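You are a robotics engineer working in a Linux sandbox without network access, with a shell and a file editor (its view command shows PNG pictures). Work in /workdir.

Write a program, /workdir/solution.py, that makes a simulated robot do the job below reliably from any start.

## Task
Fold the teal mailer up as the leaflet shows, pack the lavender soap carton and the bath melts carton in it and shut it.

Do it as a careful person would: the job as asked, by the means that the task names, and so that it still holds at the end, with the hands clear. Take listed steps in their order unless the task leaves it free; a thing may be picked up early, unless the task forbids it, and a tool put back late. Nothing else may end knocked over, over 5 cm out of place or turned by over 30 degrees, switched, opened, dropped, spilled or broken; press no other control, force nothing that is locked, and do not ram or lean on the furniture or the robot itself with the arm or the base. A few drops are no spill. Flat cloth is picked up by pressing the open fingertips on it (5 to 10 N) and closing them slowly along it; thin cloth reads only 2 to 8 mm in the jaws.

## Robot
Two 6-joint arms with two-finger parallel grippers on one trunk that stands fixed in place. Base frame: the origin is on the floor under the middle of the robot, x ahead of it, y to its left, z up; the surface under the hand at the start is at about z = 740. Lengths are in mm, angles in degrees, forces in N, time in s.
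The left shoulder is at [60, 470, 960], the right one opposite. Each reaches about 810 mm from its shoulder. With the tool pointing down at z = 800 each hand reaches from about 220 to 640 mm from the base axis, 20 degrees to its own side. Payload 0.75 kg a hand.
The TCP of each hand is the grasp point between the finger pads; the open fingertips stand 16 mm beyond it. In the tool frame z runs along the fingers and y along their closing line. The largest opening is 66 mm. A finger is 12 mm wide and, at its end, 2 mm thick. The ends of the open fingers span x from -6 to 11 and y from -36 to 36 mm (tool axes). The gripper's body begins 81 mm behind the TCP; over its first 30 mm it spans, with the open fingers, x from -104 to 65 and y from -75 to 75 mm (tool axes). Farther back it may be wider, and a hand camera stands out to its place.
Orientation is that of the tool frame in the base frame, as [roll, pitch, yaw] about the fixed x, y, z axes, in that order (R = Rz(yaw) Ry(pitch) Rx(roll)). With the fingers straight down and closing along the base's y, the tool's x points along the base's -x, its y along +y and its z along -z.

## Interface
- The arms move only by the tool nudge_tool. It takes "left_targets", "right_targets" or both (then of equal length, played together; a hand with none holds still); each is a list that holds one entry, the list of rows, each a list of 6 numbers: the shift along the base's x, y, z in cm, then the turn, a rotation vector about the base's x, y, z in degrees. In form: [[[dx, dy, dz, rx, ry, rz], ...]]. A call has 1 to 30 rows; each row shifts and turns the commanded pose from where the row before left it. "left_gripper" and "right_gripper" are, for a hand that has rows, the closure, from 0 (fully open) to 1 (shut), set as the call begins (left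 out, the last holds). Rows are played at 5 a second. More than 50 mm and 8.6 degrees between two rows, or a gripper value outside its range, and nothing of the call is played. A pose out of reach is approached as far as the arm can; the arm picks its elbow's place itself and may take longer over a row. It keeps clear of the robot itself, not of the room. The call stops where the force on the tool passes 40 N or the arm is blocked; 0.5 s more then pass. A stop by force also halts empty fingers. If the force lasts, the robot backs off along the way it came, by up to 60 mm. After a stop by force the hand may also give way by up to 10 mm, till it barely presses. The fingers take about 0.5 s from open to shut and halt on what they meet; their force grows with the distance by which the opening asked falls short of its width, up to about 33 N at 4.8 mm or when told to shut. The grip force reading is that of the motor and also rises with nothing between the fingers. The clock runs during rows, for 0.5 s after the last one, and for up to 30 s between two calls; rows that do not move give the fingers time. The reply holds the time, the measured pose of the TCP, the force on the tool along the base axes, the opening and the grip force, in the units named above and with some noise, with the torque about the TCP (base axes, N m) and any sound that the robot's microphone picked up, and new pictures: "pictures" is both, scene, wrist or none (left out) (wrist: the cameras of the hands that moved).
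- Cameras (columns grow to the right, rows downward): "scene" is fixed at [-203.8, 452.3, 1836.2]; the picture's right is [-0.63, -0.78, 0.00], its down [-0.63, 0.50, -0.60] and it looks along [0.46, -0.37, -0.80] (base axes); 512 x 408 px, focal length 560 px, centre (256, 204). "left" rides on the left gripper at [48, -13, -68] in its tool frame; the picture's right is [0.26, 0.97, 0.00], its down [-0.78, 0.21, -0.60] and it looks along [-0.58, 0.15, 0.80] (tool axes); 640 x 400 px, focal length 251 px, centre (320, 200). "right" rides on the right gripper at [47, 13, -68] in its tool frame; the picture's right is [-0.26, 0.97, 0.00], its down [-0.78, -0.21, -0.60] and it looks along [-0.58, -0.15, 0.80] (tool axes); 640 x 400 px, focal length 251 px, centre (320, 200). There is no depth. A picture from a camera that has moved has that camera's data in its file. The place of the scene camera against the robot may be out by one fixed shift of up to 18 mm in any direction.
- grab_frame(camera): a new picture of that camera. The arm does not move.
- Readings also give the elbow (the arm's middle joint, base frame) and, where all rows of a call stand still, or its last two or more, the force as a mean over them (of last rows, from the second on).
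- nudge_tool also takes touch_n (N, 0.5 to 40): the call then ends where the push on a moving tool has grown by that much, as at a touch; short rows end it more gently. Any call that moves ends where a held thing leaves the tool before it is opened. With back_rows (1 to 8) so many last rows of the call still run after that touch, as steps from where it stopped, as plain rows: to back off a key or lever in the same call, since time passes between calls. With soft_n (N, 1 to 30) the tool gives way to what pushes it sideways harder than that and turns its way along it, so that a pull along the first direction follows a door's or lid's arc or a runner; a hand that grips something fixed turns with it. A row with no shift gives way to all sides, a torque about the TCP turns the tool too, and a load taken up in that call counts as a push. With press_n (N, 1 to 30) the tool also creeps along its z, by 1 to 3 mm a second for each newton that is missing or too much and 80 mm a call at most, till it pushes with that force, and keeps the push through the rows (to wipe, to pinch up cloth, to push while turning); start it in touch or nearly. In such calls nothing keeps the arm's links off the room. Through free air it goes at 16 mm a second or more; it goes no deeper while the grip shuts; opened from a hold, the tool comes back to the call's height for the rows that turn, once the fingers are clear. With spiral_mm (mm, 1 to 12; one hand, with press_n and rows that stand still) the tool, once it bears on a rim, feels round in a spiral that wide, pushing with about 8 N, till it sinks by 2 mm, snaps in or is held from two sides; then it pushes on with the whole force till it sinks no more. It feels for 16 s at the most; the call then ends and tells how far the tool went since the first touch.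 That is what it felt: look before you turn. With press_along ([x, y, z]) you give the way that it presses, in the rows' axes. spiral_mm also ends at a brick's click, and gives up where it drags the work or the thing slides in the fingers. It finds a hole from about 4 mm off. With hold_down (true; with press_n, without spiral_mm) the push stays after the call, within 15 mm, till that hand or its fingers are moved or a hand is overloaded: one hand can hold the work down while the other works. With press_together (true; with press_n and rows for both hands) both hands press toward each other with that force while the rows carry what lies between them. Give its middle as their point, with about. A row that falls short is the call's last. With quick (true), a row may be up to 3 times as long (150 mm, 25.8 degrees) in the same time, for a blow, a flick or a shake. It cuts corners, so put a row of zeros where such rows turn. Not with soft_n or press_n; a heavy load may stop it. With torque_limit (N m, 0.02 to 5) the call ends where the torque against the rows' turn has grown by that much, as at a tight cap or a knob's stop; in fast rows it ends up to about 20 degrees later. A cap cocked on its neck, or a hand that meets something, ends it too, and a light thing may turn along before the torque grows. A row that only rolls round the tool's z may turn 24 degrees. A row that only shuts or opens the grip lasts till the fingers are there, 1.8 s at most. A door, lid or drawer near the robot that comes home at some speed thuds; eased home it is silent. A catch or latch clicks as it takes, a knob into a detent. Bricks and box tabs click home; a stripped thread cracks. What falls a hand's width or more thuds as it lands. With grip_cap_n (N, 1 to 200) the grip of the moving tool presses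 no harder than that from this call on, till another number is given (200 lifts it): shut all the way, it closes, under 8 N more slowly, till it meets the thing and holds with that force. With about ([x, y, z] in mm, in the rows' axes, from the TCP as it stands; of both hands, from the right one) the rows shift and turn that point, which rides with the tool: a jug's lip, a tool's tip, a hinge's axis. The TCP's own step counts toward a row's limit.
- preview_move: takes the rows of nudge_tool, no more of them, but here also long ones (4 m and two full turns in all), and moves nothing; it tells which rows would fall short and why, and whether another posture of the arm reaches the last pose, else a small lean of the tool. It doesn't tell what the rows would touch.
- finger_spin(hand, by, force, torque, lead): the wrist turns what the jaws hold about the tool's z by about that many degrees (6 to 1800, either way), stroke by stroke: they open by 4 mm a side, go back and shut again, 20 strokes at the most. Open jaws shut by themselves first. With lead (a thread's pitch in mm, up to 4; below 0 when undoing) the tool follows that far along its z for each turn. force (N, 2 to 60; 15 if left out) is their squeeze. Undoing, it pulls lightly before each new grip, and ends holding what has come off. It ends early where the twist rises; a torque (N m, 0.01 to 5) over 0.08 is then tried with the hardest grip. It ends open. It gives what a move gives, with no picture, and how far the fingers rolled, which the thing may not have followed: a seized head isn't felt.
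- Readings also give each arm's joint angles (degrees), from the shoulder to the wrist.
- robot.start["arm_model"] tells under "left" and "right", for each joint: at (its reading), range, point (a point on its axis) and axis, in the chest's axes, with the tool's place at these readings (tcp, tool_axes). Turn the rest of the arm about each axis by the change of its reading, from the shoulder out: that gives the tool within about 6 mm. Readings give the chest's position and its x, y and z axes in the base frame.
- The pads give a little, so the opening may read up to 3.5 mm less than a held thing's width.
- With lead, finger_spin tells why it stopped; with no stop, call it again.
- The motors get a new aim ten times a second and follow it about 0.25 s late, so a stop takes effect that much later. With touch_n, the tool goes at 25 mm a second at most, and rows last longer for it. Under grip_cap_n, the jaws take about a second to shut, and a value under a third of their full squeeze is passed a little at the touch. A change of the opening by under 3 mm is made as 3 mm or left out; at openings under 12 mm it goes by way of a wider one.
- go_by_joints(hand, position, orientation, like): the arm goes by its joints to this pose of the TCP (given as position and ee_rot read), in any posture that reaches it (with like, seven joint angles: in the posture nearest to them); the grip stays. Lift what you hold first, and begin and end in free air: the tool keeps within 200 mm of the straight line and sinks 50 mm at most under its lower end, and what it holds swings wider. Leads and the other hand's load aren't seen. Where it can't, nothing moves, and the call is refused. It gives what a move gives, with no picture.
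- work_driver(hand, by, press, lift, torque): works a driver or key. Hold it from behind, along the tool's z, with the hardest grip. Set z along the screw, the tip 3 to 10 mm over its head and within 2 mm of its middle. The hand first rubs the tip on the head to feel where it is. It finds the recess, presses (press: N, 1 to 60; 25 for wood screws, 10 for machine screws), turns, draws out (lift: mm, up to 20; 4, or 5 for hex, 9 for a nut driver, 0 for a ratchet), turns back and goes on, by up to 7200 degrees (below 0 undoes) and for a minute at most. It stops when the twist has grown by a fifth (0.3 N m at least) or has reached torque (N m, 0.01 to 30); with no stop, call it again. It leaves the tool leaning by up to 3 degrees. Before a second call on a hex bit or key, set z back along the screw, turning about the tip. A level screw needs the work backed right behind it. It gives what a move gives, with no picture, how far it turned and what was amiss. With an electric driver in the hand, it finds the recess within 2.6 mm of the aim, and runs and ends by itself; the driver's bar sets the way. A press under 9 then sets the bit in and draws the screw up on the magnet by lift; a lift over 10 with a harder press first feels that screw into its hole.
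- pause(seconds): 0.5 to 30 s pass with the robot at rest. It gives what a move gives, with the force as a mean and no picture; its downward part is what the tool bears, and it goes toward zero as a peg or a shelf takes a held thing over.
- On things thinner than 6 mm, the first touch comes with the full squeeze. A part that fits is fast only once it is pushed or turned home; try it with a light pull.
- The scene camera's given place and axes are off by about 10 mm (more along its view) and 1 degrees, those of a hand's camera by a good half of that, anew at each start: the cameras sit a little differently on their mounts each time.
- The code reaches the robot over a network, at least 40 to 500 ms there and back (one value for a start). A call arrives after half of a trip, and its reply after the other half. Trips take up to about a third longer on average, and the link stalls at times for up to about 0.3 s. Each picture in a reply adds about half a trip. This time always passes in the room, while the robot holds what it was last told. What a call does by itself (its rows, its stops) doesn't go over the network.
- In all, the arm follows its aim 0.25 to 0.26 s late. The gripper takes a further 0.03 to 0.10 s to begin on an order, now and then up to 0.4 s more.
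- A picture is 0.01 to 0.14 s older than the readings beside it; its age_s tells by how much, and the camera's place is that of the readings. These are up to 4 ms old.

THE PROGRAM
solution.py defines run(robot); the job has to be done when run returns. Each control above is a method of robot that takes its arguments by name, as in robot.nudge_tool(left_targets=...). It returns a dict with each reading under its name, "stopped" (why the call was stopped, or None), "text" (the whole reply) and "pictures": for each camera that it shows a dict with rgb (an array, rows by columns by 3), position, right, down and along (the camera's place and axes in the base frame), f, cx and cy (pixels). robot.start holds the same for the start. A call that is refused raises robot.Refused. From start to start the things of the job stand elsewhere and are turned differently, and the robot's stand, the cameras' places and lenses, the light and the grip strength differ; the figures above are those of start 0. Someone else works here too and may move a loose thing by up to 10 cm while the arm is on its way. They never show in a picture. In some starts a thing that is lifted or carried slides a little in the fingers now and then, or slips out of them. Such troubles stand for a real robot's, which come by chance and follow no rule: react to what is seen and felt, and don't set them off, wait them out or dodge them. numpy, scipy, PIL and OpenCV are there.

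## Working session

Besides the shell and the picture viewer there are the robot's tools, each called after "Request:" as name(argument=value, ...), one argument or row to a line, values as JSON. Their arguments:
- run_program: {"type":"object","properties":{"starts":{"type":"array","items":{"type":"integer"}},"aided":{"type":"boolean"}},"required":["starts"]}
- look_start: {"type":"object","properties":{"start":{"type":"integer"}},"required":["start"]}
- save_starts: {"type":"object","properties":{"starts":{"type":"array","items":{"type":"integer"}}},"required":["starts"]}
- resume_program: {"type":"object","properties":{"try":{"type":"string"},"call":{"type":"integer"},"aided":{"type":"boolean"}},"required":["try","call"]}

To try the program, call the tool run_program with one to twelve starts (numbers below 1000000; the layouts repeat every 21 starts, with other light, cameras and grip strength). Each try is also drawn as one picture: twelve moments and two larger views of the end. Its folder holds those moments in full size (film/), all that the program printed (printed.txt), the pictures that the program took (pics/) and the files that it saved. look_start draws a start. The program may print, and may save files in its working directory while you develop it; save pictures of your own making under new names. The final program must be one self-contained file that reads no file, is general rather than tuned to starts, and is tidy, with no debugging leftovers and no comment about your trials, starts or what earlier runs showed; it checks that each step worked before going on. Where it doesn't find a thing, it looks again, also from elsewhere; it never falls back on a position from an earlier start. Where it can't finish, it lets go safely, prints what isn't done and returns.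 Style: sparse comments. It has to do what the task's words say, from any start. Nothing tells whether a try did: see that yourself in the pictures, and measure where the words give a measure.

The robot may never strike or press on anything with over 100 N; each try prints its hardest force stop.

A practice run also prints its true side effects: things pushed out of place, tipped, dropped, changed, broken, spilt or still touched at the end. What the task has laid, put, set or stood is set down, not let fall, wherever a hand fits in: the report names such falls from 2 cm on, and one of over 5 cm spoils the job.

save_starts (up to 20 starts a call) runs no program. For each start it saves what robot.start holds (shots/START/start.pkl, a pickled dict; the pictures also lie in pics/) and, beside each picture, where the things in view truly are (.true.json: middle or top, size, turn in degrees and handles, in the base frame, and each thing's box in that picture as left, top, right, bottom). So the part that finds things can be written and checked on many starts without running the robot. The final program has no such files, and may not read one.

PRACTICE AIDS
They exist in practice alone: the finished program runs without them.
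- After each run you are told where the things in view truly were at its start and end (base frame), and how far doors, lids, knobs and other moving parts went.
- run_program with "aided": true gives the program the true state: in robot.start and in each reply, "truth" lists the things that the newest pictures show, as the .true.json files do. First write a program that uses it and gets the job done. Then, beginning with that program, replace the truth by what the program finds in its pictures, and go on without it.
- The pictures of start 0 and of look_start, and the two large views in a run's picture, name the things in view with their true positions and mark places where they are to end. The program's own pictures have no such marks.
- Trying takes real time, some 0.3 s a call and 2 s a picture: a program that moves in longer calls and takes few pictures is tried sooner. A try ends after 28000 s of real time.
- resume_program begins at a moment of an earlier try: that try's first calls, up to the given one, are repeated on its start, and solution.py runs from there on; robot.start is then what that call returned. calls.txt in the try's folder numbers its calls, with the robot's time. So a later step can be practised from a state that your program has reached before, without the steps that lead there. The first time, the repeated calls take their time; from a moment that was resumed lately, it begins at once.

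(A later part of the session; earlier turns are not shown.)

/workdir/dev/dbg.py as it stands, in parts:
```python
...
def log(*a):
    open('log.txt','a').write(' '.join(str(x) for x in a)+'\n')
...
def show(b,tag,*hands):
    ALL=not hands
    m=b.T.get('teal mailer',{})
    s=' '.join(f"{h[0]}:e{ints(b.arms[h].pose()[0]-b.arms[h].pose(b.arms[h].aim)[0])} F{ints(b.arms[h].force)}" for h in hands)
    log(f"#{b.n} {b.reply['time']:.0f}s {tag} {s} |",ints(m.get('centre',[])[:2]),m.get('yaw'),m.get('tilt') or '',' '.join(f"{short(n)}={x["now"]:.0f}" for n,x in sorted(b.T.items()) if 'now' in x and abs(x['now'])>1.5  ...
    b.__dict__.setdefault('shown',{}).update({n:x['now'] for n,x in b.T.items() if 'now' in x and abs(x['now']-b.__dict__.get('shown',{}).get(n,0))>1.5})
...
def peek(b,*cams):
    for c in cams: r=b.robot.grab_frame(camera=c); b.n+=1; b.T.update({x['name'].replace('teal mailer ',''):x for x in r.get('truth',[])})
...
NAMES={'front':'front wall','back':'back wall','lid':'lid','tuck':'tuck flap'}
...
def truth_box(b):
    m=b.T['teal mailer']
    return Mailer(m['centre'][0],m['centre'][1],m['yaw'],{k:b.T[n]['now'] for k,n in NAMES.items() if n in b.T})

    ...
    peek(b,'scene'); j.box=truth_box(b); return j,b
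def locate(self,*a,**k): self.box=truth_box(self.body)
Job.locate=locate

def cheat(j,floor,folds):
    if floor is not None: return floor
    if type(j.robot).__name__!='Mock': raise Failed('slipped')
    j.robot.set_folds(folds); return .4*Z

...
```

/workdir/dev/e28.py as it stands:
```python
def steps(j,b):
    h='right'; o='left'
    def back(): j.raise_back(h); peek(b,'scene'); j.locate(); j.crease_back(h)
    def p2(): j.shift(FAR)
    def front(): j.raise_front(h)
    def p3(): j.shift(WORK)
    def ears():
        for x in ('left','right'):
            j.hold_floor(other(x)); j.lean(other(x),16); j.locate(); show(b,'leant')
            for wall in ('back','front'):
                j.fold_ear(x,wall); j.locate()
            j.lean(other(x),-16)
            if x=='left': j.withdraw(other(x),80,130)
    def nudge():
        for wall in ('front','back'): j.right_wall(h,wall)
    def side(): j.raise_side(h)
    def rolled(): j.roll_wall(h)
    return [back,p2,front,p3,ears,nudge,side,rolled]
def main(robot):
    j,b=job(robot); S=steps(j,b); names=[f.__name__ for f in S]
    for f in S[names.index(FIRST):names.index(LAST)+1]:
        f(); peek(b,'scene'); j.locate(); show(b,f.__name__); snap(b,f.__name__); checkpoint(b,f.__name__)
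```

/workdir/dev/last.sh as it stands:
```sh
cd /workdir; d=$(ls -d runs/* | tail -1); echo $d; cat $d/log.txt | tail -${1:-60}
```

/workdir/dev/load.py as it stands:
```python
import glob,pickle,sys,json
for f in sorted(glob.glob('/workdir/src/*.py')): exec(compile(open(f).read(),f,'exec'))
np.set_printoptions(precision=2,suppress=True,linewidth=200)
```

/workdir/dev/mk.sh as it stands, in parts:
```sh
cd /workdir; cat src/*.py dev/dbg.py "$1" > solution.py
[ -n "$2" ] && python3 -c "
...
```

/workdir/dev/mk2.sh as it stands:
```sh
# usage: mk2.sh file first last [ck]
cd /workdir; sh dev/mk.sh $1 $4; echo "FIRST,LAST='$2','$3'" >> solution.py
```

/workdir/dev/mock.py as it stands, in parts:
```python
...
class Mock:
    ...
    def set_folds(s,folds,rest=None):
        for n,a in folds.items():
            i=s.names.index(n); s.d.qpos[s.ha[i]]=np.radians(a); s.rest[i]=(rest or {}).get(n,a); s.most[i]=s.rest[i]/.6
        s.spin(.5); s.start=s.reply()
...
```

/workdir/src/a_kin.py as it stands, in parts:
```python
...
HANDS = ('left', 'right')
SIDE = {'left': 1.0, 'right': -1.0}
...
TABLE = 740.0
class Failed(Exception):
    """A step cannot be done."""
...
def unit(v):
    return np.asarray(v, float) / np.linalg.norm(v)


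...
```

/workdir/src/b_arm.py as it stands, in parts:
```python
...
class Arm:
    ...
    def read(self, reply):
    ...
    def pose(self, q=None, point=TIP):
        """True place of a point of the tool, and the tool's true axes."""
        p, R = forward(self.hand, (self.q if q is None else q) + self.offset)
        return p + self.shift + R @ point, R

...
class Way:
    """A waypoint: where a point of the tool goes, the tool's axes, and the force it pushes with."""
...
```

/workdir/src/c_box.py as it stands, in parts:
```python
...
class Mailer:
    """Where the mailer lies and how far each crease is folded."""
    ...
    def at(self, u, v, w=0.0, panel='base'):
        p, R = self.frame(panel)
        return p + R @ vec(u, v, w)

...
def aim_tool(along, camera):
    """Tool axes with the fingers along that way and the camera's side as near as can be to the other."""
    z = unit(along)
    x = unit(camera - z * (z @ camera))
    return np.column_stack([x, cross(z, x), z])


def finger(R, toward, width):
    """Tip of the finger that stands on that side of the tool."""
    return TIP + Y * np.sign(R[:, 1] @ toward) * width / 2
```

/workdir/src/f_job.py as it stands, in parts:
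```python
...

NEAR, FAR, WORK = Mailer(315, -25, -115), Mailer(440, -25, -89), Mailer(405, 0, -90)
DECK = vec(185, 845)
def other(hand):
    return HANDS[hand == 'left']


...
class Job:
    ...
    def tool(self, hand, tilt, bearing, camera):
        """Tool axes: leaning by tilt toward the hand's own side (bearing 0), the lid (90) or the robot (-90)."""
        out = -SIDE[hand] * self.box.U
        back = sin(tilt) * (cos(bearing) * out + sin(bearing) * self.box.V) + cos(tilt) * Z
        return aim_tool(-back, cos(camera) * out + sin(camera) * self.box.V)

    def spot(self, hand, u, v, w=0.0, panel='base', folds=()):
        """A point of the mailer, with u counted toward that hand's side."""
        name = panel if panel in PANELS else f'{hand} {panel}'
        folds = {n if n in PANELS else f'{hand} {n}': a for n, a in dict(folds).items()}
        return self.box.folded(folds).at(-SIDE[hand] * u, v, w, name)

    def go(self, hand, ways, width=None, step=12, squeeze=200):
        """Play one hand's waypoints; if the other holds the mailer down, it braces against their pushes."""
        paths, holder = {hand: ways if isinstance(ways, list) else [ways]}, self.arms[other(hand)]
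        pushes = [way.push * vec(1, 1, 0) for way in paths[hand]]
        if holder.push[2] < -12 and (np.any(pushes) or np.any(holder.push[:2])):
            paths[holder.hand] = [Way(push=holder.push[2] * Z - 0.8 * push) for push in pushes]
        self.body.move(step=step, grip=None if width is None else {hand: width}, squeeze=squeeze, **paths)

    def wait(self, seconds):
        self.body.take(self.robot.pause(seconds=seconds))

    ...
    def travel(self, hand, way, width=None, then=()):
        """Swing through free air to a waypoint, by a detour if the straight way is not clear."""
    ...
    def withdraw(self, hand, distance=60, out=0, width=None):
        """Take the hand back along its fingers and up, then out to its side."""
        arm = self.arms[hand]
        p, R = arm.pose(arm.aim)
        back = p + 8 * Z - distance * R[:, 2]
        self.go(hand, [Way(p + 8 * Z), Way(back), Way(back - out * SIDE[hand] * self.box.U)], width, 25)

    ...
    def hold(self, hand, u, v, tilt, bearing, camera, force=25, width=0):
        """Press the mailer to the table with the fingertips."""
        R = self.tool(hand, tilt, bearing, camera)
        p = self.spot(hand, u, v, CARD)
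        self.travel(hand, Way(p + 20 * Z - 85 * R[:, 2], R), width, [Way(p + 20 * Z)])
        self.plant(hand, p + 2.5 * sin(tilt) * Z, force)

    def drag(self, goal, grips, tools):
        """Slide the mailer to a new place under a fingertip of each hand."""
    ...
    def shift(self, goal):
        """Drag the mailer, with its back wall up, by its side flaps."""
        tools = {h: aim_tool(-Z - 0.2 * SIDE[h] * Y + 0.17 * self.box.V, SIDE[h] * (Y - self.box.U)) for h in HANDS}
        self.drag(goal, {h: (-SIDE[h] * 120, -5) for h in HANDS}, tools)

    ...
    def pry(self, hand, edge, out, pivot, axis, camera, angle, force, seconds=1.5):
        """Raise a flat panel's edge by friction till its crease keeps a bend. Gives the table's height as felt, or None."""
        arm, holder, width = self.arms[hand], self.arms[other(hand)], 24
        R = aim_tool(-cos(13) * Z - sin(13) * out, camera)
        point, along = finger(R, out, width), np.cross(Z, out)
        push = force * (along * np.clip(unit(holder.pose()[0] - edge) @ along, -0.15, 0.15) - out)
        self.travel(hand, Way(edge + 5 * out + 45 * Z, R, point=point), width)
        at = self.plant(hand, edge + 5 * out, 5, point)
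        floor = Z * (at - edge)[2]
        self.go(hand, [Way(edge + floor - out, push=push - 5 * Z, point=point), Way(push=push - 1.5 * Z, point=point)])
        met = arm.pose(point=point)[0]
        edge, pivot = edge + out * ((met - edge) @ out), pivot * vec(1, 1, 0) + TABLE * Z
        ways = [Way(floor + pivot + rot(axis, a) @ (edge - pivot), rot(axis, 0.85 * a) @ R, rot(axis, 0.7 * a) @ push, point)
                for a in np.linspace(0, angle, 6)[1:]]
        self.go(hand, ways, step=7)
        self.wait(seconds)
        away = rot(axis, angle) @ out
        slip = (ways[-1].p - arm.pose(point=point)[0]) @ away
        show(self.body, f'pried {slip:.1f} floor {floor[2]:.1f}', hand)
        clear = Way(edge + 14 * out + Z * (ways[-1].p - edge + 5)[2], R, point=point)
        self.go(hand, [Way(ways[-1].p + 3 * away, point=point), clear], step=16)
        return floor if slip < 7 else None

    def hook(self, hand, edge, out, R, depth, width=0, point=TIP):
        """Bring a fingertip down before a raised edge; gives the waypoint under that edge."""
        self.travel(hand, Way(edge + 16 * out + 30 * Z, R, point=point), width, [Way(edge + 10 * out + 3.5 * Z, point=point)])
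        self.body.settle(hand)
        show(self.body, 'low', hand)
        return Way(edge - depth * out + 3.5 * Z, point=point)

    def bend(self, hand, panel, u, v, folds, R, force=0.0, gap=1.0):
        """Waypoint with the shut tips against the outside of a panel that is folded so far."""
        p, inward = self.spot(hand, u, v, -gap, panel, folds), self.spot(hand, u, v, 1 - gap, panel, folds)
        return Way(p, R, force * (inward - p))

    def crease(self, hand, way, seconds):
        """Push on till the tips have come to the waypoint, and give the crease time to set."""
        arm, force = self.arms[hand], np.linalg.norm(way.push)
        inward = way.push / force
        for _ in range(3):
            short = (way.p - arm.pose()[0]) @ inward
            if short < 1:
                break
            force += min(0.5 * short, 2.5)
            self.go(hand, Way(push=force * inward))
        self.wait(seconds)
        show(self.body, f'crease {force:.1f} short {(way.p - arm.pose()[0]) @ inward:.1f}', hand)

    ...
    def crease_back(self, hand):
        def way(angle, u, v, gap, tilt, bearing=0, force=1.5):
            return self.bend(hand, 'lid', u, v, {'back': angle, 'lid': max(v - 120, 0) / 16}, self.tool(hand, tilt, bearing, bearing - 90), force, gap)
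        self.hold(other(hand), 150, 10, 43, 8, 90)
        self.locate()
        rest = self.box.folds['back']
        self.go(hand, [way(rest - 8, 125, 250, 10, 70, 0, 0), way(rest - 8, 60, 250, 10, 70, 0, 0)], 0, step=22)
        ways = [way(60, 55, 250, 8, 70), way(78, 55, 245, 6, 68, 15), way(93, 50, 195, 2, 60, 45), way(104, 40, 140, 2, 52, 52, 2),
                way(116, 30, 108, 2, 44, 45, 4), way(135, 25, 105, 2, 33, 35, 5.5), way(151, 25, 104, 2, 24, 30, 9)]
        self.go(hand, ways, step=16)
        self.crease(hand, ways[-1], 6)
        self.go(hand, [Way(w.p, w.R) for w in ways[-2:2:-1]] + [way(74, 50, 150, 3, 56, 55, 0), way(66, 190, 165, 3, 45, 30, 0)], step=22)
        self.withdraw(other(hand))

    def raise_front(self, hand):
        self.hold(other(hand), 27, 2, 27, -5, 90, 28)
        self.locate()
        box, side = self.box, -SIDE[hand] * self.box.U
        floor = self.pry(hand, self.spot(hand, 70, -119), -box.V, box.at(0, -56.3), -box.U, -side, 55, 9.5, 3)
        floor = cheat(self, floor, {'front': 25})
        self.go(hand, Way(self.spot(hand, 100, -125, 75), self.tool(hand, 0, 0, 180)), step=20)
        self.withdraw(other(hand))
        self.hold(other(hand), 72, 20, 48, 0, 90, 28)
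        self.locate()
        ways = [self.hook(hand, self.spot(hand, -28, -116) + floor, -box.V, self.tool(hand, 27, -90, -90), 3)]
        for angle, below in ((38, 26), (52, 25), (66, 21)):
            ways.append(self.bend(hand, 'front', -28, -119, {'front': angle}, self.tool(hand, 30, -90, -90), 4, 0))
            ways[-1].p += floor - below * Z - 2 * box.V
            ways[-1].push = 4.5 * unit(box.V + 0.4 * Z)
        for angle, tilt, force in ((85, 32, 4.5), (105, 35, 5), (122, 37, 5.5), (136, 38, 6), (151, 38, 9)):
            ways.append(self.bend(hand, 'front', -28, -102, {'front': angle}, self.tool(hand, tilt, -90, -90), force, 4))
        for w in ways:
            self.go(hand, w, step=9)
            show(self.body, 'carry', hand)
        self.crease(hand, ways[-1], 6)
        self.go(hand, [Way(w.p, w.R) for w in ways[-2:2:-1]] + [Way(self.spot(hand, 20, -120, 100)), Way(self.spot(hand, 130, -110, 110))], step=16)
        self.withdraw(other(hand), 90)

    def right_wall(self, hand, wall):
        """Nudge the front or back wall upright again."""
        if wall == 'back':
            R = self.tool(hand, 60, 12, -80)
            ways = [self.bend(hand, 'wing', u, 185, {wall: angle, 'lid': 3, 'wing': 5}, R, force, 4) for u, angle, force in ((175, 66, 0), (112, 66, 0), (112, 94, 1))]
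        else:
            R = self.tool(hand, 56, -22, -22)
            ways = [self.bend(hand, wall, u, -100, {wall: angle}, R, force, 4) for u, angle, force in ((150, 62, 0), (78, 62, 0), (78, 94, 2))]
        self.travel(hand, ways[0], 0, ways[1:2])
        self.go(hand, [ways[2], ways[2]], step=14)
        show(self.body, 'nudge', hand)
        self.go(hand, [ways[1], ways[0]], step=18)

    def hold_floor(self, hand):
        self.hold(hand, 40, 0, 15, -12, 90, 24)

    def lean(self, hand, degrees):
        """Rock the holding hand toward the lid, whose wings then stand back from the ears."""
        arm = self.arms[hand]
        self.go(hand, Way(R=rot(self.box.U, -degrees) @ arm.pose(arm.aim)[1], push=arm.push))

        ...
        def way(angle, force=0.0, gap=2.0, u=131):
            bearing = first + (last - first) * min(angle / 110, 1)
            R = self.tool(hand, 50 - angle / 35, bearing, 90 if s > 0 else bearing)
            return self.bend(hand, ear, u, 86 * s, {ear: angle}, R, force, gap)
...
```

Request:
resume_program(
  try="026_start15",
  call=43,
  aided=true,
)

```text
start 15: the program ran to its end; ended at 248 s after 75 calls; force stops 0; side effects: gift box is still touched; picture: runs/037_start15/film.png
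truly, at the start (base frame, mm): teal mailer middle [348.0, 19.0, 741.0], turned -96.0 degrees; lavender soap carton middle [535.0, 204.0, 749.0], turned 55.0 degrees; teal mailer inside top [352.0, 19.0, 743.0], turned -96.0 degrees; bath melts carton middle [442.0, -269.0, 749.0], turned -25.0 degrees; teal mailer right inner wall middle [327.0, -174.0, 741.0], turned to 0.0 degrees (shut 90.0, open 0.0); teal mailer right wall top middle [330.0, -140.0, 741.0], turned to 0.0 degrees (shut 90.0, open 0.0); teal mailer right outer wall middle [334.0, -105.0, 741.0], turned to -0.0 degrees (shut 90.0, open 0.0); teal mailer right front ear middle [249.0, -86.0, 741.0], turned to -0.0 degrees (shut 90.0, open 0.0); teal mailer right back ear middle [422.0, -105.0, 741.0], turned to 0.0 degrees (shut 90.0, open 0.0); teal mailer front wall middle [261.0, 29.0, 741.0], turned to 0.0 degrees (shut 90.0, open 0.0); teal mailer right lid wing middle [510.0, -105.0, 741.0], turned to 0.0 degrees (shut 90.0, open 0.0); teal mailer back wall middle [436.0, 9.0, 741.0], turned to -0.0 degrees (shut 90.0, open 0.0); teal mailer lid middle [521.0, 0.0, 741.0], turned to -0.0 degrees (shut 90.0, open 0.0); teal mailer left front ear middle [275.0, 143.0, 741.0], turned to -0.0 degrees (shut 90.0, open 0.0); teal mailer left outer wall middle [362.0, 143.0, 741.0], turned to -0.0 degrees (shut 90.0, open 0.0)
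truly, at the end (base frame, mm): teal mailer middle [443.0, -6.0, 741.0], turned -92.0 degrees; lavender soap carton middle [304.0, 429.0, 749.0], turned 90.0 degrees; teal mailer inside top [447.0, -6.0, 743.0], turned -92.0 degrees; bath melts carton middle [299.0, -430.0, 749.0], turned -90.0 degrees; teal mailer back wall middle [508.0, -8.0, 772.0], turned to 73.7 degrees (shut 90.0, open 0.0); teal mailer front wall middle [356.0, -3.0, 748.0], turned to 12.3 degrees (shut 90.0, open 0.0); teal mailer right front ear middle [353.0, -118.0, 748.0], turned to 1.0 degrees (shut 90.0, open 0.0); teal mailer left outer wall middle [447.0, 119.0, 742.0], turned to 0.1 degrees (shut 90.0, open 0.0); teal mailer left front ear middle [361.0, 112.0, 748.0], turned to 1.1 degrees (shut 90.0, open 0.0); teal mailer left back ear middle [520.0, 105.0, 768.0], turned to -19.4 degrees (shut 90.0, open 0.0); teal mailer lid middle [512.0, -8.0, 857.0], turned to 21.5 degrees (shut 90.0, open 0.0); teal mailer left lid wing middle [516.0, 97.0, 857.0], turned to -1.3 degrees (shut 90.0, open 0.0); teal mailer right outer wall middle [439.0, -131.0, 742.0], turned to 0.0 degrees (shut 90.0, open 0.0); teal mailer left inner wall middle [450.0, 188.0, 742.0], turned to -0.1 degrees (shut 90.0, open 0.0); teal mailer right wall top middle [437.0, -166.0, 742.0], turned to 0.2 degrees (shut 90.0, open 0.0); teal mailer right back ear middle [510.0, -122.0, 769.0], turned to -15.6 degrees (shut 90.0, open 0.0)
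truly, parts that move: teal mailer right inner wall turns from 90 (shut) to 0 (open) degrees: 0 at the start, 0 to 0 on the way, -0 at the end; teal mailer right wall top turns from 90 (shut) to 0 (open) degrees: 0 at the start, -0.1 to 0.2 on the way, 0.2 at the end; teal mailer right outer wall turns from 90 (shut) to 0 (open) degrees: -0 at the start, -0 to 2.8 on the way, 0 at the end; teal mailer right front ear turns from 90 (shut) to 0 (open) degrees: -0 at the start, -0 to 1.4 on the way, 1 at the end; teal mailer right back ear turns from 90 (shut) to 0 (open) degrees: 0 at the start, -49.9 to 0 on the way, -15.6 at the end; teal mailer front wall turns from 90 (shut) to 0 (open) degrees: 0 at the start, 0 to 12.3 on the way, 12.3 at the end; teal mailer right lid wing turns from 90 (shut) to 0 (open) degrees: 0 at the start, -0.1 to 9.5 on the way, -0.1 at the end; teal mailer back wall turns from 90 (shut) to 0 (open) degrees: -0 at the start, -0 to 154.2 on the way, 73.7 at the end
```

```bash
cd /workdir; sh dev/last.sh
```

```text
runs/037_start15
   ! 0 taken
#57 114s pried 0.6 floor 1.6 r:e0,0,-1 F7,-2,1 | 304,-20 -108.0  BW=24 L=14 RLW=5 
#62 123s low r:e0,0,1 F0,0,-2 | 304,-20 -108.0  BW=6 L=-2 
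#64 131s 90 r:e3,-3,-2 F3,1,-2 | 304,-20 -108.0  BW=87 L=9 
#65 134s rel r:e1,-1,0 F2,1,-2 | 304,-20 -108.0  BW=41 
#82 170s crease 16.5 short -2.6 r:e-3,0,-2 F8,-2,13 | 363,-21 -113.0  BW=154 LBE=-50 RBE=-50 
#85 178s back  | 358,-19 -113.0  BW=91 LBE=-24 RBE=-24 
CHECKPOINT back 85 177.9
#102 211s dragged l:e7,6,0 F-4,2,7 r:e4,-2,1 F-6,-2,9 | 438,-7 -90.0  BW=76 LBE=-20 RBE=-16 
#105 214s p2  | 438,-7 -91.0  LBE=-20 L=26 RBE=-16 
CHECKPOINT p2 105 213.9
#117 245s pried 19.5 floor 0.6 r:e25,-14,-5 F-4,-3,1 | 443,-6 -92.0  BW=74 FW=12 L=19 
EXC Failed('slipped') main:863 front:846 raise_front:602 cheat:836
```

View /workdir/runs/037_start15/film.png

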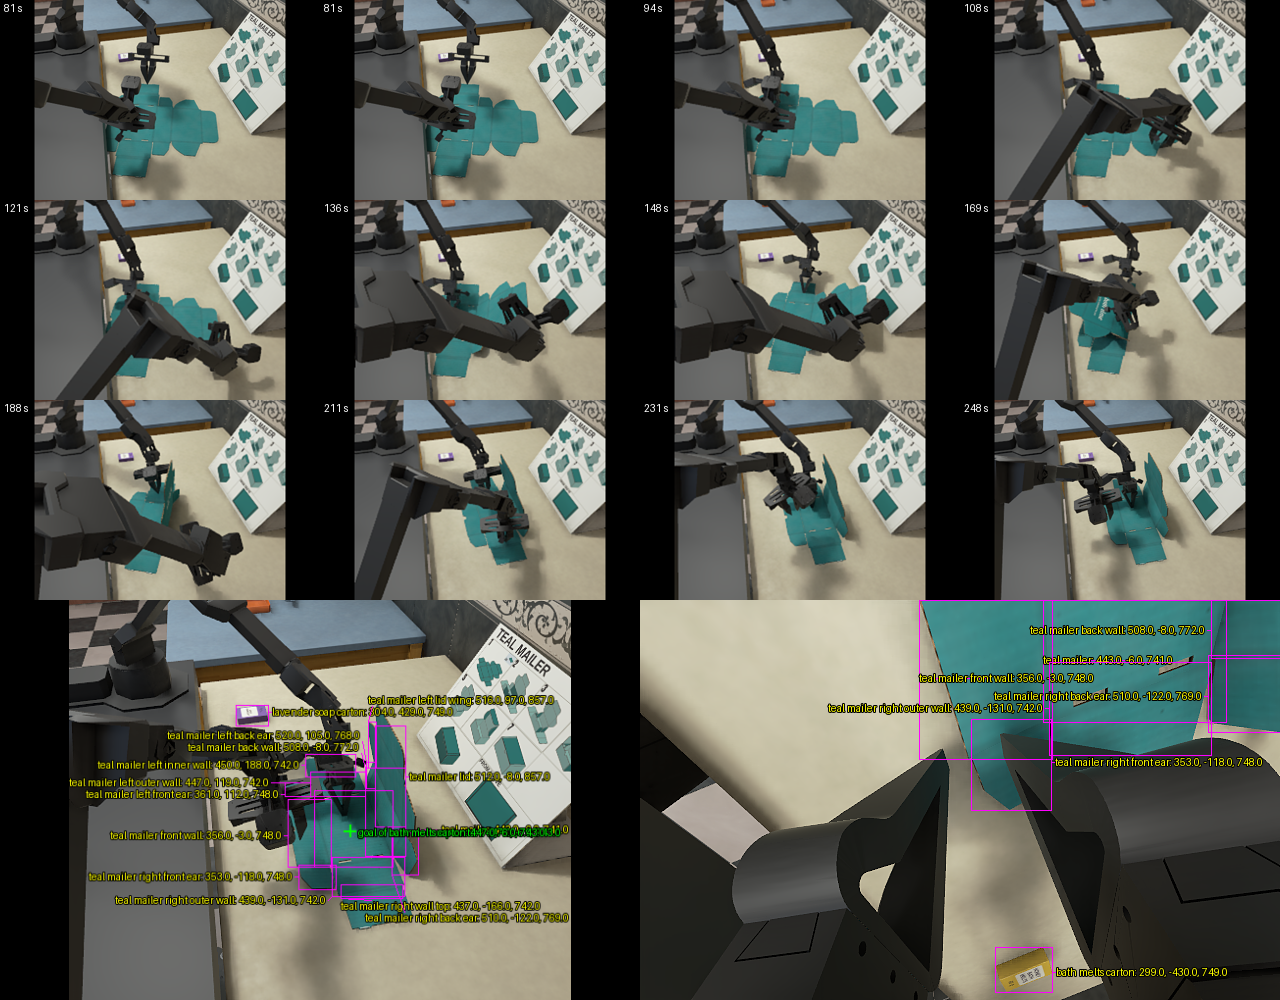

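```bash
cd /workdir; python3 - <<'E'
s=open('src/f_job.py').read()
s=s.replace("self.drag(goal, {h: (-SIDE[h] * 120, -5) for h in HANDS}, tools)","self.drag(goal, {h: (-SIDE[h] * 180, -8) for h in HANDS}, tools)")
s=s.replace("aim_tool(-Z - 0.2 * SIDE[h] * Y + 0.17 * self.box.V, SIDE[h] * (Y - self.box.U))","aim_tool(-Z - 0.25 * SIDE[h] * Y + 0.05 * self.box.V, SIDE[h] * (Y - self.box.U))")
s=s.replace("Mailer(440, -25, -89)","Mailer(440, -35, -80)")
s=s.replace("way(151, 25, 104, 2, 24, 30, 9)","way(146, 25, 104, 2, 24, 30, 8)")
s=s.replace('''        for _ in range(3):
            short = (way.p - arm.pose()[0]) @ inward
            if short < 1:
                break
            force += min(0.5 * short, 2.5)''','''        for _ in range(5):
            short = (way.p - arm.pose()[0]) @ inward
            log('      short', round(short, 1), round(force, 1))
            if short < 1.5:
                break
            force += min(0.3 * short, 1.5)''')
a=s.index("        ways = [self.hook(hand, self.spot(hand, -28, -116)"); b=s.index("        for w in ways:\n            self.go(hand, w, step=9)")
s=s[:a]+'''        rest, R = self.box.folds['front'], self.tool(hand, 30, -90, -90)
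        edge = self.spot(hand, -28, -119, 0, 'front') + floor
        below = min(edge[2] - floor[2] - TABLE - 3.5, 19)
        ways = [self.hook(hand, edge - (below + 3.5) * Z - 4 * box.V, -box.V, R, 1)]
        ways[0].push = 4 * box.V
        for angle in np.linspace(rest, 68, 5)[1:]:
            p = self.spot(hand, -28, -119, 0, 'front', {'front': angle}) + floor - 3 * box.V
            ways.append(Way(p - np.interp(angle, (50, 70), (below, 18)) * Z, R, 5 * box.V + np.interp(angle, (30, 55), (1.5, 0)) * Z))
        for angle, tilt, force in ((85, 32, 4.5), (105, 35, 5), (122, 37, 5.5), (135, 38, 6), (146, 38, 8)):
            ways.append(self.bend(hand, 'front', -28, -102, {'front': angle}, self.tool(hand, tilt, -90, -90), force, 4))
'''+s[b:]
s=s.replace("for w in ways[-2:2:-1]] + [Way(self.spot(hand, 20, -120, 100))","for w in ways[-2:3:-1]] + [Way(self.spot(hand, 20, -120, 100))")
s=s.replace("        floor = cheat(self, floor, {'front': 25})\n","        floor = cheat(self, floor, {'front': 12})\n")
s=s.replace("        return floor if slip < 7 else None","        return floor")
open('src/f_job.py','w').write(s)
s=open('dev/dbg.py').read()
s=s.replace('''    if floor is not None: return floor
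    if type(j.robot).__name__!='Mock': raise Failed('slipped')
    j.robot.set_folds(folds); return .4*Z''','''    if type(j.robot).__name__=='Mock': j.robot.set_folds(folds)
    return floor''')
s=s.replace("def locate(self,*a,**k): self.box=truth_box(self.body)","""def locate(self,*a,**k):
    peek(self.body,'scene'); old=self.box.folds if self.box else {}
    new=truth_box(self.body); self.box=Mailer(new.x,new.y,new.yaw,{**old,**{k:new.folds[k] for k,n in NAMES.items() if n in self.body.T}})""")
open('dev/dbg.py','w').write(s)
s=open('dev/e28.py').read()
s=s.replace("peek(b,'scene'); j.locate()","j.locate()")
open('dev/e28.py','w').write(s)
E
sh dev/mk2.sh dev/e28.py p2 p3; python3 dev/mock.py "x=359,y=-18,yaw=-113,stiff=1.2,folds={'back':90}" | cut -c1-200; sh dev/mk2.sh dev/e28.py back rolled runs/026_start15/p1.ck
```

```text
#15 26s dragged l:e-5,-5,0 F0,4,6 r:e2,-3,0 F-7,-1,9 | 430,-39 -83.6  BW=87 l_tipp~left inner:7 l_tipm~left inner:7 r_tipp~right inner:10 r_tipm~right inner:10
#18 29s p2  | 431,-39 -83.6  BW=90 l_tipp~left inner:3 l_tipm~left inner:3 r_bracket~right wing:1 r_tipp~right inner:4 r_tipm~right inner:4
CHECKPOINT p2 18 28.6
#34 59s pried 10.8 floor 0.4 r:e13,-7,-5 F-4,-3,1 | 434,-56 -81.2  FW=21 LLW=-2 L=-10 l_cam~left wing:25 l_tipp~lid:7 l_tipm~lid:7 r_tipm~table:24 r_tipm~front:12
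#48 93s low r:e1,-1,-1 F3,-1,-9 | 434,-54 -81.5  FW=12 l_cam~left wing:1 r_cam~deck:10
#49 94s carry r:e-1,1,1 F-5,-5,2 | 434,-54 -81.5   r_cam~deck:10 r_tipp~front:3 r_tipm~front:2
#50 95s carry r:e-1,1,2 F-7,-4,-1 | 434,-54 -81.5  FW=25 r_tipp~front:3 r_tipm~front:3
#51 96s carry r:e-3,0,1 F-3,0,-4 | 435,-54 -81.5  FW=36 r_tipp~front:7 r_tipm~front:6
#52 97s carry r:e1,0,5 F-1,-1,-1 | 435,-54 -81.5  FW=18 r_tipp~front:10 r_tipm~front:10
#53 98s carry r:e8,-2,4 F-2,-4,1 | 435,-54 -81.5   
#54 99s carry r:e6,-1,4 F-2,-4,1 | 435,-54 -81.4   
#55 100s carry r:e6,-2,2 F-2,-3,1 | 435,-54 -81.4   
   ! 56 force
EXC Failed('force') main:868 front:851 raise_front:619 go:419 move:763 move:275
  {'left': array([ 39.,  49.,  90.,  85.,  32., 153.]), 'right': array([ 63.,  39.,  91., -49.,  39.,  92.])} real 19s
```

```bash
cd /workdir; python3 - <<'E'
s=open('src/f_job.py').read()
a=s.index("    def raise_front"); b=s.index("    def right_wall")
s=s[:a]+'''    def raise_front(self, hand):
        self.hold(other(hand), 27, -6, 27, -18, 90, 28)
        self.locate()
        box, side = self.box, -SIDE[hand] * self.box.U
        floor = self.pry(hand, self.spot(hand, 70, -119), -box.V, box.at(0, -56.3), -box.U, -side, 40, 9.5, 3)
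        floor = cheat(self, floor, {'front': 10})
        self.go(hand, Way(self.spot(hand, 80, -135, 60), self.tool(hand, 0, 0, 180)), step=20)
        self.locate()
        R = self.tool(hand, 45, -90, 0)
        point = finger(R, -Z, 66)
        ways = [self.hook(hand, self.spot(hand, 62, -118) + floor, -self.box.V, R, 11, 66, point)]
        ways[0].push = 1.5 * self.box.V
        for angle, v, gap, force in ((35, -105, 7, 3), (55, -101, 3, 3.5), (75, -100, 1, 4.5), (98, -100, 1, 5)):
            ways.append(self.bend(hand, 'front', 62, v, {'front': angle}, R, force, gap))
            ways[-1].point = point
        for w in ways:
            self.go(hand, w, step=9)
            show(self.body, 'carry', hand)
        self.wait(2)
        self.go(hand, [Way(w.p, point=point) for w in ways[-2:1:-1]] + [Way(self.spot(hand, 70, -112, 30), point=point),
                                                                        Way(self.spot(hand, 90, -118, 90), point=point)], step=18)
        self.withdraw(other(hand), 70)

    def crease_front(self, hand):
        def way(angle, tilt, force=0.0, gap=4.0):
            return self.bend(hand, 'front', -28, -100, {'front': angle}, self.tool(hand, tilt, -90, -90), force, gap)
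        self.hold(other(hand), 72, 20, 48, 0, 90, 28)
        self.locate()
        first = way(self.box.folds['front'], 36, 0, 22)
        self.travel(hand, Way(first.p + 55 * Z, first.R), 0, [first])
        ways = [way(70, 36, 3, 8), way(88, 36, 4), way(105, 36, 5), way(122, 37, 5.5), way(135, 38, 6), way(146, 38, 8)]
        for w in ways:
            self.go(hand, w, step=9)
            show(self.body, 'carry', hand)
        self.crease(hand, ways[-1], 6)
        self.go(hand, [Way(w.p, w.R) for w in ways[-2::-1]] + [Way(self.spot(hand, -20, -85, 95)), Way(self.spot(hand, 130, -85, 110))], step=16)
        self.withdraw(other(hand), 90)

'''+s[b:]
open('src/f_job.py','w').write(s)
s=open('dev/e28.py').read()
s=s.replace("    def p3():","    def front2(): j.crease_front(h)\n    def p3():").replace("front,p3","front,front2,p3")
open('dev/e28.py','w').write(s)
E
sh dev/mk2.sh dev/e28.py p2 p3; python3 dev/mock.py "x=359,y=-18,yaw=-113,stiff=1.2,folds={'back':90}" | cut -c1-200; sh dev/mk2.sh dev/e28.py back rolled runs/026_start15/p1.ck
```

```text
#15 26s dragged l:e-5,-5,0 F0,4,6 r:e2,-3,0 F-7,-1,9 | 430,-39 -83.6  BW=87 l_tipp~left inner:7 l_tipm~left inner:7 r_tipp~right inner:10 r_tipm~right inner:10
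#18 29s p2  | 431,-39 -83.6  BW=90 l_tipp~left inner:3 l_tipm~left inner:3 r_bracket~right wing:1 r_tipp~right inner:4 r_tipm~right inner:4
CHECKPOINT p2 18 28.6
#30 56s pried 14.3 floor 0.4 r:e17,-8,-3 F-3,-3,1 | 431,-39 -82.6  FW=14 r_tipm~table:17 r_tipm~front:11
#36 69s low r:e0,0,0 F-1,-2,2 | 431,-39 -82.6  FW=10 r_rail~deck:8
#37 70s carry r:e-1,0,-1 F-3,-3,2 | 431,-39 -82.6  FW=12 r_tipp~front:3
#38 71s carry r:e0,0,0 F-4,-4,-3 | 432,-39 -82.6  FW=30 r_tipp~front:6
#39 72s carry r:e-3,1,-1 F-7,-5,-2 | 432,-39 -82.4  FW=47 r_tipp~front:7 r_fingerp~front:4
#40 74s carry r:e-1,1,1 F-7,-6,1 | 432,-39 -82.2  FW=71 r_tipp~front:8
#41 74s carry r:e-1,1,1 F-10,-8,7 | 433,-39 -81.9  FW=92 LFE=-4 r_tipp~front:12 l_rail~left front ear:5
#45 82s front  | 433,-36 -81.2  BW=90 FW=49 l_rail~left front ear:5 r_tipp~front:11
CHECKPOINT front 45 82.3
#55 110s carry r:e3,-1,3 F-3,-2,0 | 433,-36 -81.0  FW=71 r_fingerp~front:3 r_fingerm~front:0 r_tipp~front:3
#56 111s carry r:e1,-1,0 F-7,-6,6 | 434,-36 -80.4  FW=88 r_tipp~front:8 r_fingerp~front:10 r_tipm~front:7 r_fingerm~front:9
#57 112s carry r:e3,-2,1 F-5,-6,8 | 436,-37 -79.3  FW=104 r_tipp~front:5 r_tipm~front:5
#58 113s carry r:e6,-3,3 F-10,-2,-1 | 438,-37 -78.3  FW=120 r_tipp~front:6 r_tipm~front:6
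#59 114s carry r:e9,-4,4 F-12,-2,1 | 439,-37 -77.6  FW=131 r_tipp~front:6 r_tipm~front:6
#60 115s carry r:e11,-5,5 F-13,-2,2 | 440,-38 -76.9  FW=140 LFE=-3 RFE=-3 r_tipp~front:7 r_tipm~front:7
      short -1.5 8.0
#61 121s crease 8.0 short -7.2 r:e13,-8,-1 F2,-3,12 | 452,-38 -69.4  BW=88 r_tipp~front:8 r_tipm~front:8 l_rail~left wing:1
#64 130s front2  | 453,-36 -69.6  BW=90 FW=82 r_tipp~front:6 r_tipm~front:6 l_rail~left wing:1
CHECKPOINT front2 64 129.5
#77 156s dragged l:e0,1,0 F0,-7,10 r:e1,0,0 F8,0,9 | 407,-3 -88.2   l_tipp~left inner:9 l_tipm~left inner:9 r_tipp~right inner:9 r_tipm~right inner:9
#80 158s p3  | 407,-3 -88.2  BW=90 FW=82 l_tipp~left inner:6 l_tipm~left inner:6 r_tipp~right inner:6 r_tipm~right inner:6
CHECKPOINT p3 80 158.5
  {'left': array([ 35.,  17., 108.,  13.,  46., -53.]), 'right': array([ 34.,  17., 108.,  16.,  45., -77.])} real 34s
```

```bash
cd /workdir; python3 - <<'E'
s=open('src/f_job.py').read()
s=s.replace('''        return Way(p, R, force * (inward - p))''','''        steep = max(0.0, (p - inward)[2] - 0.3) * 4 * (panel in ('front', 'lid'))
        return Way(p, R, force * unit(inward - p - steep * Z))''')
s=s.replace("self.hold(other(hand), 27, -6, 27, -18, 90, 28)\n","self.hold(other(hand), 27, -4, 27, -18, 90, 28)\n        self.lean(other(hand), 5)\n")
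s=s.replace('''                                                                        Way(self.spot(hand, 90, -118, 90), point=point)], step=18)
''','''                                                                        Way(self.spot(hand, 90, -118, 90), point=point)], step=18)
        self.lean(other(hand), -5)
''')
s=s.replace("R = self.tool(hand, 45, -90, 0)","R = self.tool(hand, 42, -90, 0)").replace("Mailer(440, -35, -80)","Mailer(448, -35, -80)")
s=s.replace("way(122, 37, 5.5), way(135, 38, 6), way(146, 38, 8)","way(122, 37, 6), way(135, 38, 6.5), way(146, 38, 8)")
open('src/f_job.py','w').write(s)
E
sh dev/mk2.sh dev/e28.py back p3; python3 dev/mock.py "x=303,y=-20,yaw=-108,stiff=1.2" | cut -c1-200|grep -v CHECK; sh dev/mk2.sh dev/e28.py back rolled runs/026_start15/p1.ck
```

```text
#16 34s pried 20.1 floor 0.4 r:e-15,17,-1 F2,2,0 | 303,-20 -108.0  BW=14 r_tipm~table:14 r_tipm~right wing:11
#18 41s low r:e0,0,0 F-3,-1,2 | 303,-20 -108.0  BW=5 
#20 48s 90 r:e3,-2,-1 F3,2,0 | 303,-20 -108.0  BW=88 L=8 r_fingerm~tuck:2 r_tipm~tuck:3
#21 51s rel r:e0,0,0 F3,1,-1 | 302,-20 -108.1  BW=44 r_tipm~tuck:3 r_fingerm~tuck:1
      short 1.9 8.0
      short 2.1 8.6
      short 2.2 9.2
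      short 2.3 9.8
      short 2.3 10.5
#39 85s crease 11.2 short 1.9 r:e4,-2,1 F3,-3,10 | 360,-20 -111.1  BW=142 LBE=-4 RBE=-4 r_fingerp~tuck:2 r_tipp~tuck:1 r_tipm~tuck:1 r_tipp~lid:4 r_tipm~lid:4 r_tipp~back:9 r_tipm~back:9
#42 93s back  | 358,-19 -111.5  BW=84 r_tipp~back:5 r_tipm~back:5 r_tipp~lid:1 r_tipm~lid:1
#55 120s dragged l:e-5,-6,0 F-2,5,8 r:e2,-4,0 F-8,-2,9 | 434,-40 -84.0   l_tipp~left inner:7 l_tipm~left inner:7 r_tipp~right inner:10 r_tipm~right inner:10
#58 123s p2  | 434,-39 -84.4  BW=84 l_tipp~left inner:4 l_tipm~left inner:4 r_tipp~right inner:4 r_tipm~right inner:4
#71 151s pried 14.6 floor 0.4 r:e17,-9,-3 F-3,-3,1 | 435,-39 -83.4  FW=14 r_tipm~table:22 r_tipm~front:11
#77 164s low r:e0,0,0 F-1,-2,2 | 436,-40 -83.5  FW=10 
#78 165s carry r:e-2,0,-1 F-4,-3,2 | 436,-39 -83.4  FW=11 r_tipp~front:5
#79 166s carry r:e-1,0,0 F-5,-3,-3 | 436,-39 -83.4  FW=30 r_tipp~front:7
#80 167s carry r:e-3,1,0 F-7,-5,-2 | 436,-39 -83.1  FW=47 r_tipp~front:8 r_fingerp~front:3
#81 168s carry r:e-2,2,1 F-6,2,-6 | 437,-40 -82.9  FW=69 r_tipp~front:9
#82 169s carry r:e0,2,2 F-7,-6,5 | 437,-40 -82.6  FW=93 r_tipp~front:9
#87 178s front  | 436,-37 -82.0  BW=84 FW=50 r_tipp~front:9
#96 203s carry r:e4,-1,3 F-3,-2,0 | 437,-37 -81.9  FW=71 r_fingerp~front:3 r_fingerm~front:1 r_tipp~front:3
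#97 204s carry r:e1,-1,0 F-6,-6,5 | 438,-37 -81.3  FW=88 r_tipp~front:16 r_fingerp~front:22 r_tipm~front:15 r_fingerm~front:20
#98 205s carry r:e3,-2,1 F-2,-4,1 | 439,-38 -80.2  FW=105 r_tipp~front:6 r_tipm~front:6
#99 206s carry r:e0,-2,-2 F-11,-3,-2 | 441,-38 -79.2  FW=116 r_tipp~front:6 r_tipm~front:6
#100 207s carry r:e-1,-1,-2 F-11,-3,0 | 443,-38 -78.2  FW=127 r_tipp~front:5 r_tipm~front:5
#101 208s carry r:e-1,-1,-1 F-1,-7,13 | 444,-38 -77.4  FW=137 r_tipp~front:6 r_tipm~front:6
      short -0.8 8.0
#102 214s crease 8.0 short -5.9 r:e2,-3,-6 F1,-3,12 | 455,-38 -71.6   r_tipp~front:7 r_tipm~front:7
#105 222s front2  | 455,-37 -71.2  BW=84 FW=80 r_tipp~front:7 r_tipm~front:7
#118 248s dragged l:e0,1,0 F1,-7,10 r:e2,0,0 F8,-1,9 | 408,-3 -88.4   l_tipp~left inner:8 l_tipm~left inner:8 r_tipp~right inner:10 r_tipm~right inner:10
#121 251s p3  | 408,-3 -88.4  BW=84 FW=80 l_tipp~left inner:6 l_tipm~left inner:6 r_tipp~right inner:6 r_tipm~right inner:6
  {'left': array([ 35.,  17., 108.,  13.,  46., -54.]), 'right': array([ 34.,  17., 108.,  15.,  45., -76.])} real 41s
```

Request:
resume_program(
  try="026_start15",
  call=43,
  aided=true,
)

```text
start 15: the program ran to its end; ended at 297 s after 107 calls; force stops 1, the hardest at 41 N; side effects: gift box is still touched; gift box front is still touched; picture: runs/038_start15/film.png
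truly, at the start (base frame, mm): teal mailer middle [348.0, 19.0, 741.0], turned -96.0 degrees; lavender soap carton middle [535.0, 204.0, 749.0], turned 55.0 degrees; teal mailer inside top [352.0, 19.0, 743.0], turned -96.0 degrees; bath melts carton middle [442.0, -269.0, 749.0], turned -25.0 degrees; teal mailer right inner wall middle [327.0, -174.0, 741.0], turned to 0.0 degrees (shut 90.0, open 0.0); teal mailer right wall top middle [330.0, -140.0, 741.0], turned to 0.0 degrees (shut 90.0, open 0.0); teal mailer right outer wall middle [334.0, -105.0, 741.0], turned to -0.0 degrees (shut 90.0, open 0.0); teal mailer right front ear middle [249.0, -86.0, 741.0], turned to -0.0 degrees (shut 90.0, open 0.0); teal mailer right back ear middle [422.0, -105.0, 741.0], turned to 0.0 degrees (shut 90.0, open 0.0); teal mailer front wall middle [261.0, 29.0, 741.0], turned to 0.0 degrees (shut 90.0, open 0.0); teal mailer right lid wing middle [510.0, -105.0, 741.0], turned to 0.0 degrees (shut 90.0, open 0.0); teal mailer back wall middle [436.0, 9.0, 741.0], turned to -0.0 degrees (shut 90.0, open 0.0); teal mailer lid middle [521.0, 0.0, 741.0], turned to -0.0 degrees (shut 90.0, open 0.0); teal mailer left front ear middle [275.0, 143.0, 741.0], turned to -0.0 degrees (shut 90.0, open 0.0); teal mailer left outer wall middle [362.0, 143.0, 741.0], turned to -0.0 degrees (shut 90.0, open 0.0)
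truly, at the end (base frame, mm): teal mailer middle [437.0, -38.0, 742.0], turned -84.0 degrees; lavender soap carton middle [304.0, 429.0, 749.0], turned 90.0 degrees; teal mailer inside top [441.0, -38.0, 743.0], turned -84.0 degrees; teal mailer front wall middle [350.0, -46.0, 742.0], turned to -0.0 degrees (shut 90.0, open 0.0); teal mailer left outer wall middle [425.0, 87.0, 742.0], turned to 0.1 degrees (shut 90.0, open 0.0); teal mailer left back ear middle [492.0, 83.0, 770.0], turned to -8.1 degrees (shut 90.0, open 0.0); teal mailer left wall top middle [422.0, 121.0, 742.0], turned to -0.0 degrees (shut 90.0, open 0.0); teal mailer left front ear middle [340.0, 68.0, 742.0], turned to 1.2 degrees (shut 90.0, open 0.0); teal mailer back wall middle [500.0, -32.0, 773.0], turned to 78.8 degrees (shut 90.0, open 0.0); teal mailer left inner wall middle [419.0, 155.0, 742.0], turned to 0.0 degrees (shut 90.0, open 0.0); teal mailer left lid wing middle [506.0, 74.0, 858.0], turned to -0.0 degrees (shut 90.0, open 0.0); teal mailer lid middle [516.0, -30.0, 857.0], turned to 0.3 degrees (shut 90.0, open 0.0); teal mailer right front ear middle [362.0, -161.0, 742.0], turned to 0.0 degrees (shut 90.0, open 0.0); teal mailer right outer wall middle [449.0, -162.0, 742.0], turned to 0.0 degrees (shut 90.0, open 0.0); teal mailer right back ear middle [514.0, -146.0, 770.0], turned to -8.1 degrees (shut 90.0, open 0.0); teal mailer tuck flap middle [532.0, -29.0, 938.0], turned to 0.1 degrees (shut 90.0, open 0.0)
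truly, parts that move: teal mailer right inner wall turns from 90 (shut) to 0 (open) degrees: 0 at the start, -0.1 to 0.1 on the way, 0 at the end; teal mailer right wall top turns from 90 (shut) to 0 (open) degrees: 0 at the start, -0.1 to 0 on the way, -0 at the end; teal mailer right outer wall turns from 90 (shut) to 0 (open) degrees: -0 at the start, -0 to 0.1 on the way, 0 at the end; teal mailer right front ear turns from 90 (shut) to 0 (open) degrees: -0 at the start, -0 to -0 on the way, 0 at the end; teal mailer right back ear turns from 90 (shut) to 0 (open) degrees: 0 at the start, -21.4 to 0 on the way, -8.1 at the end; teal mailer front wall turns from 90 (shut) to 0 (open) degrees: 0 at the start, 0 to 0 on the way, -0 at the end; teal mailer right lid wing turns from 90 (shut) to 0 (open) degrees: 0 at the start, 0 to 5.7 on the way, 0.6 at the end; teal mailer back wall turns from 90 (shut) to 0 (open) degrees: -0 at the start, -0 to 145.6 on the way, 78.8 at the end
```

```bash
cd /workdir; sh dev/last.sh 120 | cut -c1-170
```

```text
runs/038_start15
   ! 0 taken
#60 116s pried 1.2 floor 2.0 r:e-1,-2,-3 F8,-2,1 | 304,-20 -108.0  BW=23 L=14 RLW=6 
#63 124s low r:e0,0,0 F-3,-2,1 | 304,-20 -108.0  BW=5 L=-2 
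#65 132s 90 r:e3,-2,-3 F3,1,-1 | 304,-20 -108.0  BW=88 L=9 
#66 135s rel r:e0,1,-2 F2,1,-2 | 304,-20 -108.0  BW=41 
      short 4.4 8.0
      short 3.5 9.3
      short 2.8 10.4
      short 1.4 11.2
#84 170s crease 11.2 short -0.3 r:e4,-4,-1 F2,-4,11 | 363,-22 -112.0  BW=146 LBE=-21 RBE=-21 
#87 178s back  | 362,-21 -111.0  BW=84 LBE=-8 RBE=-8 
CHECKPOINT back 87 177.8
#103 208s dragged l:e-5,-4,0 F0,5,8 r:e4,-3,0 F-6,-2,7 | 435,-39 -85.0  BW=79 
#106 211s p2  | 436,-37 -85.0  BW=79 LBE=-8 RBE=-8 
CHECKPOINT p2 106 210.6
#122 243s pried 14.3 floor 0.9 r:e18,-5,-2 F-3,-2,1 | 438,-39 -84.0   
#129 257s low r:e0,1,0 F0,0,-3 | 438,-40 -84.0   
#130 258s carry r:e4,-1,1 F-2,-1,1 | 438,-40 -84.0   
#131 259s carry r:e5,0,5 F0,0,-3 | 438,-40 -84.0   
#132 261s carry r:e7,-1,5 F0,0,-3 | 438,-40 -84.0   
#133 262s carry r:e9,-3,6 F-1,0,-1 | 438,-40 -84.0   
#134 263s carry r:e10,-5,4 F-2,-2,1 | 438,-40 -84.0   
#139 272s front  | 437,-39 -84.0  BW=79 LBE=-8 
CHECKPOINT front 139 272.2
   ! 150 stops so far: 1, the hardest at 41 N / stopped in row 14 (right hand): the force on the tool passed its limit at 41 N (the readings are from after the stop); the
EXC Failed('stopped in row 14 (right hand): the force on the tool passed its limit at 41 N (the readings are from after the stop); the commanded pose is now the measured 
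```

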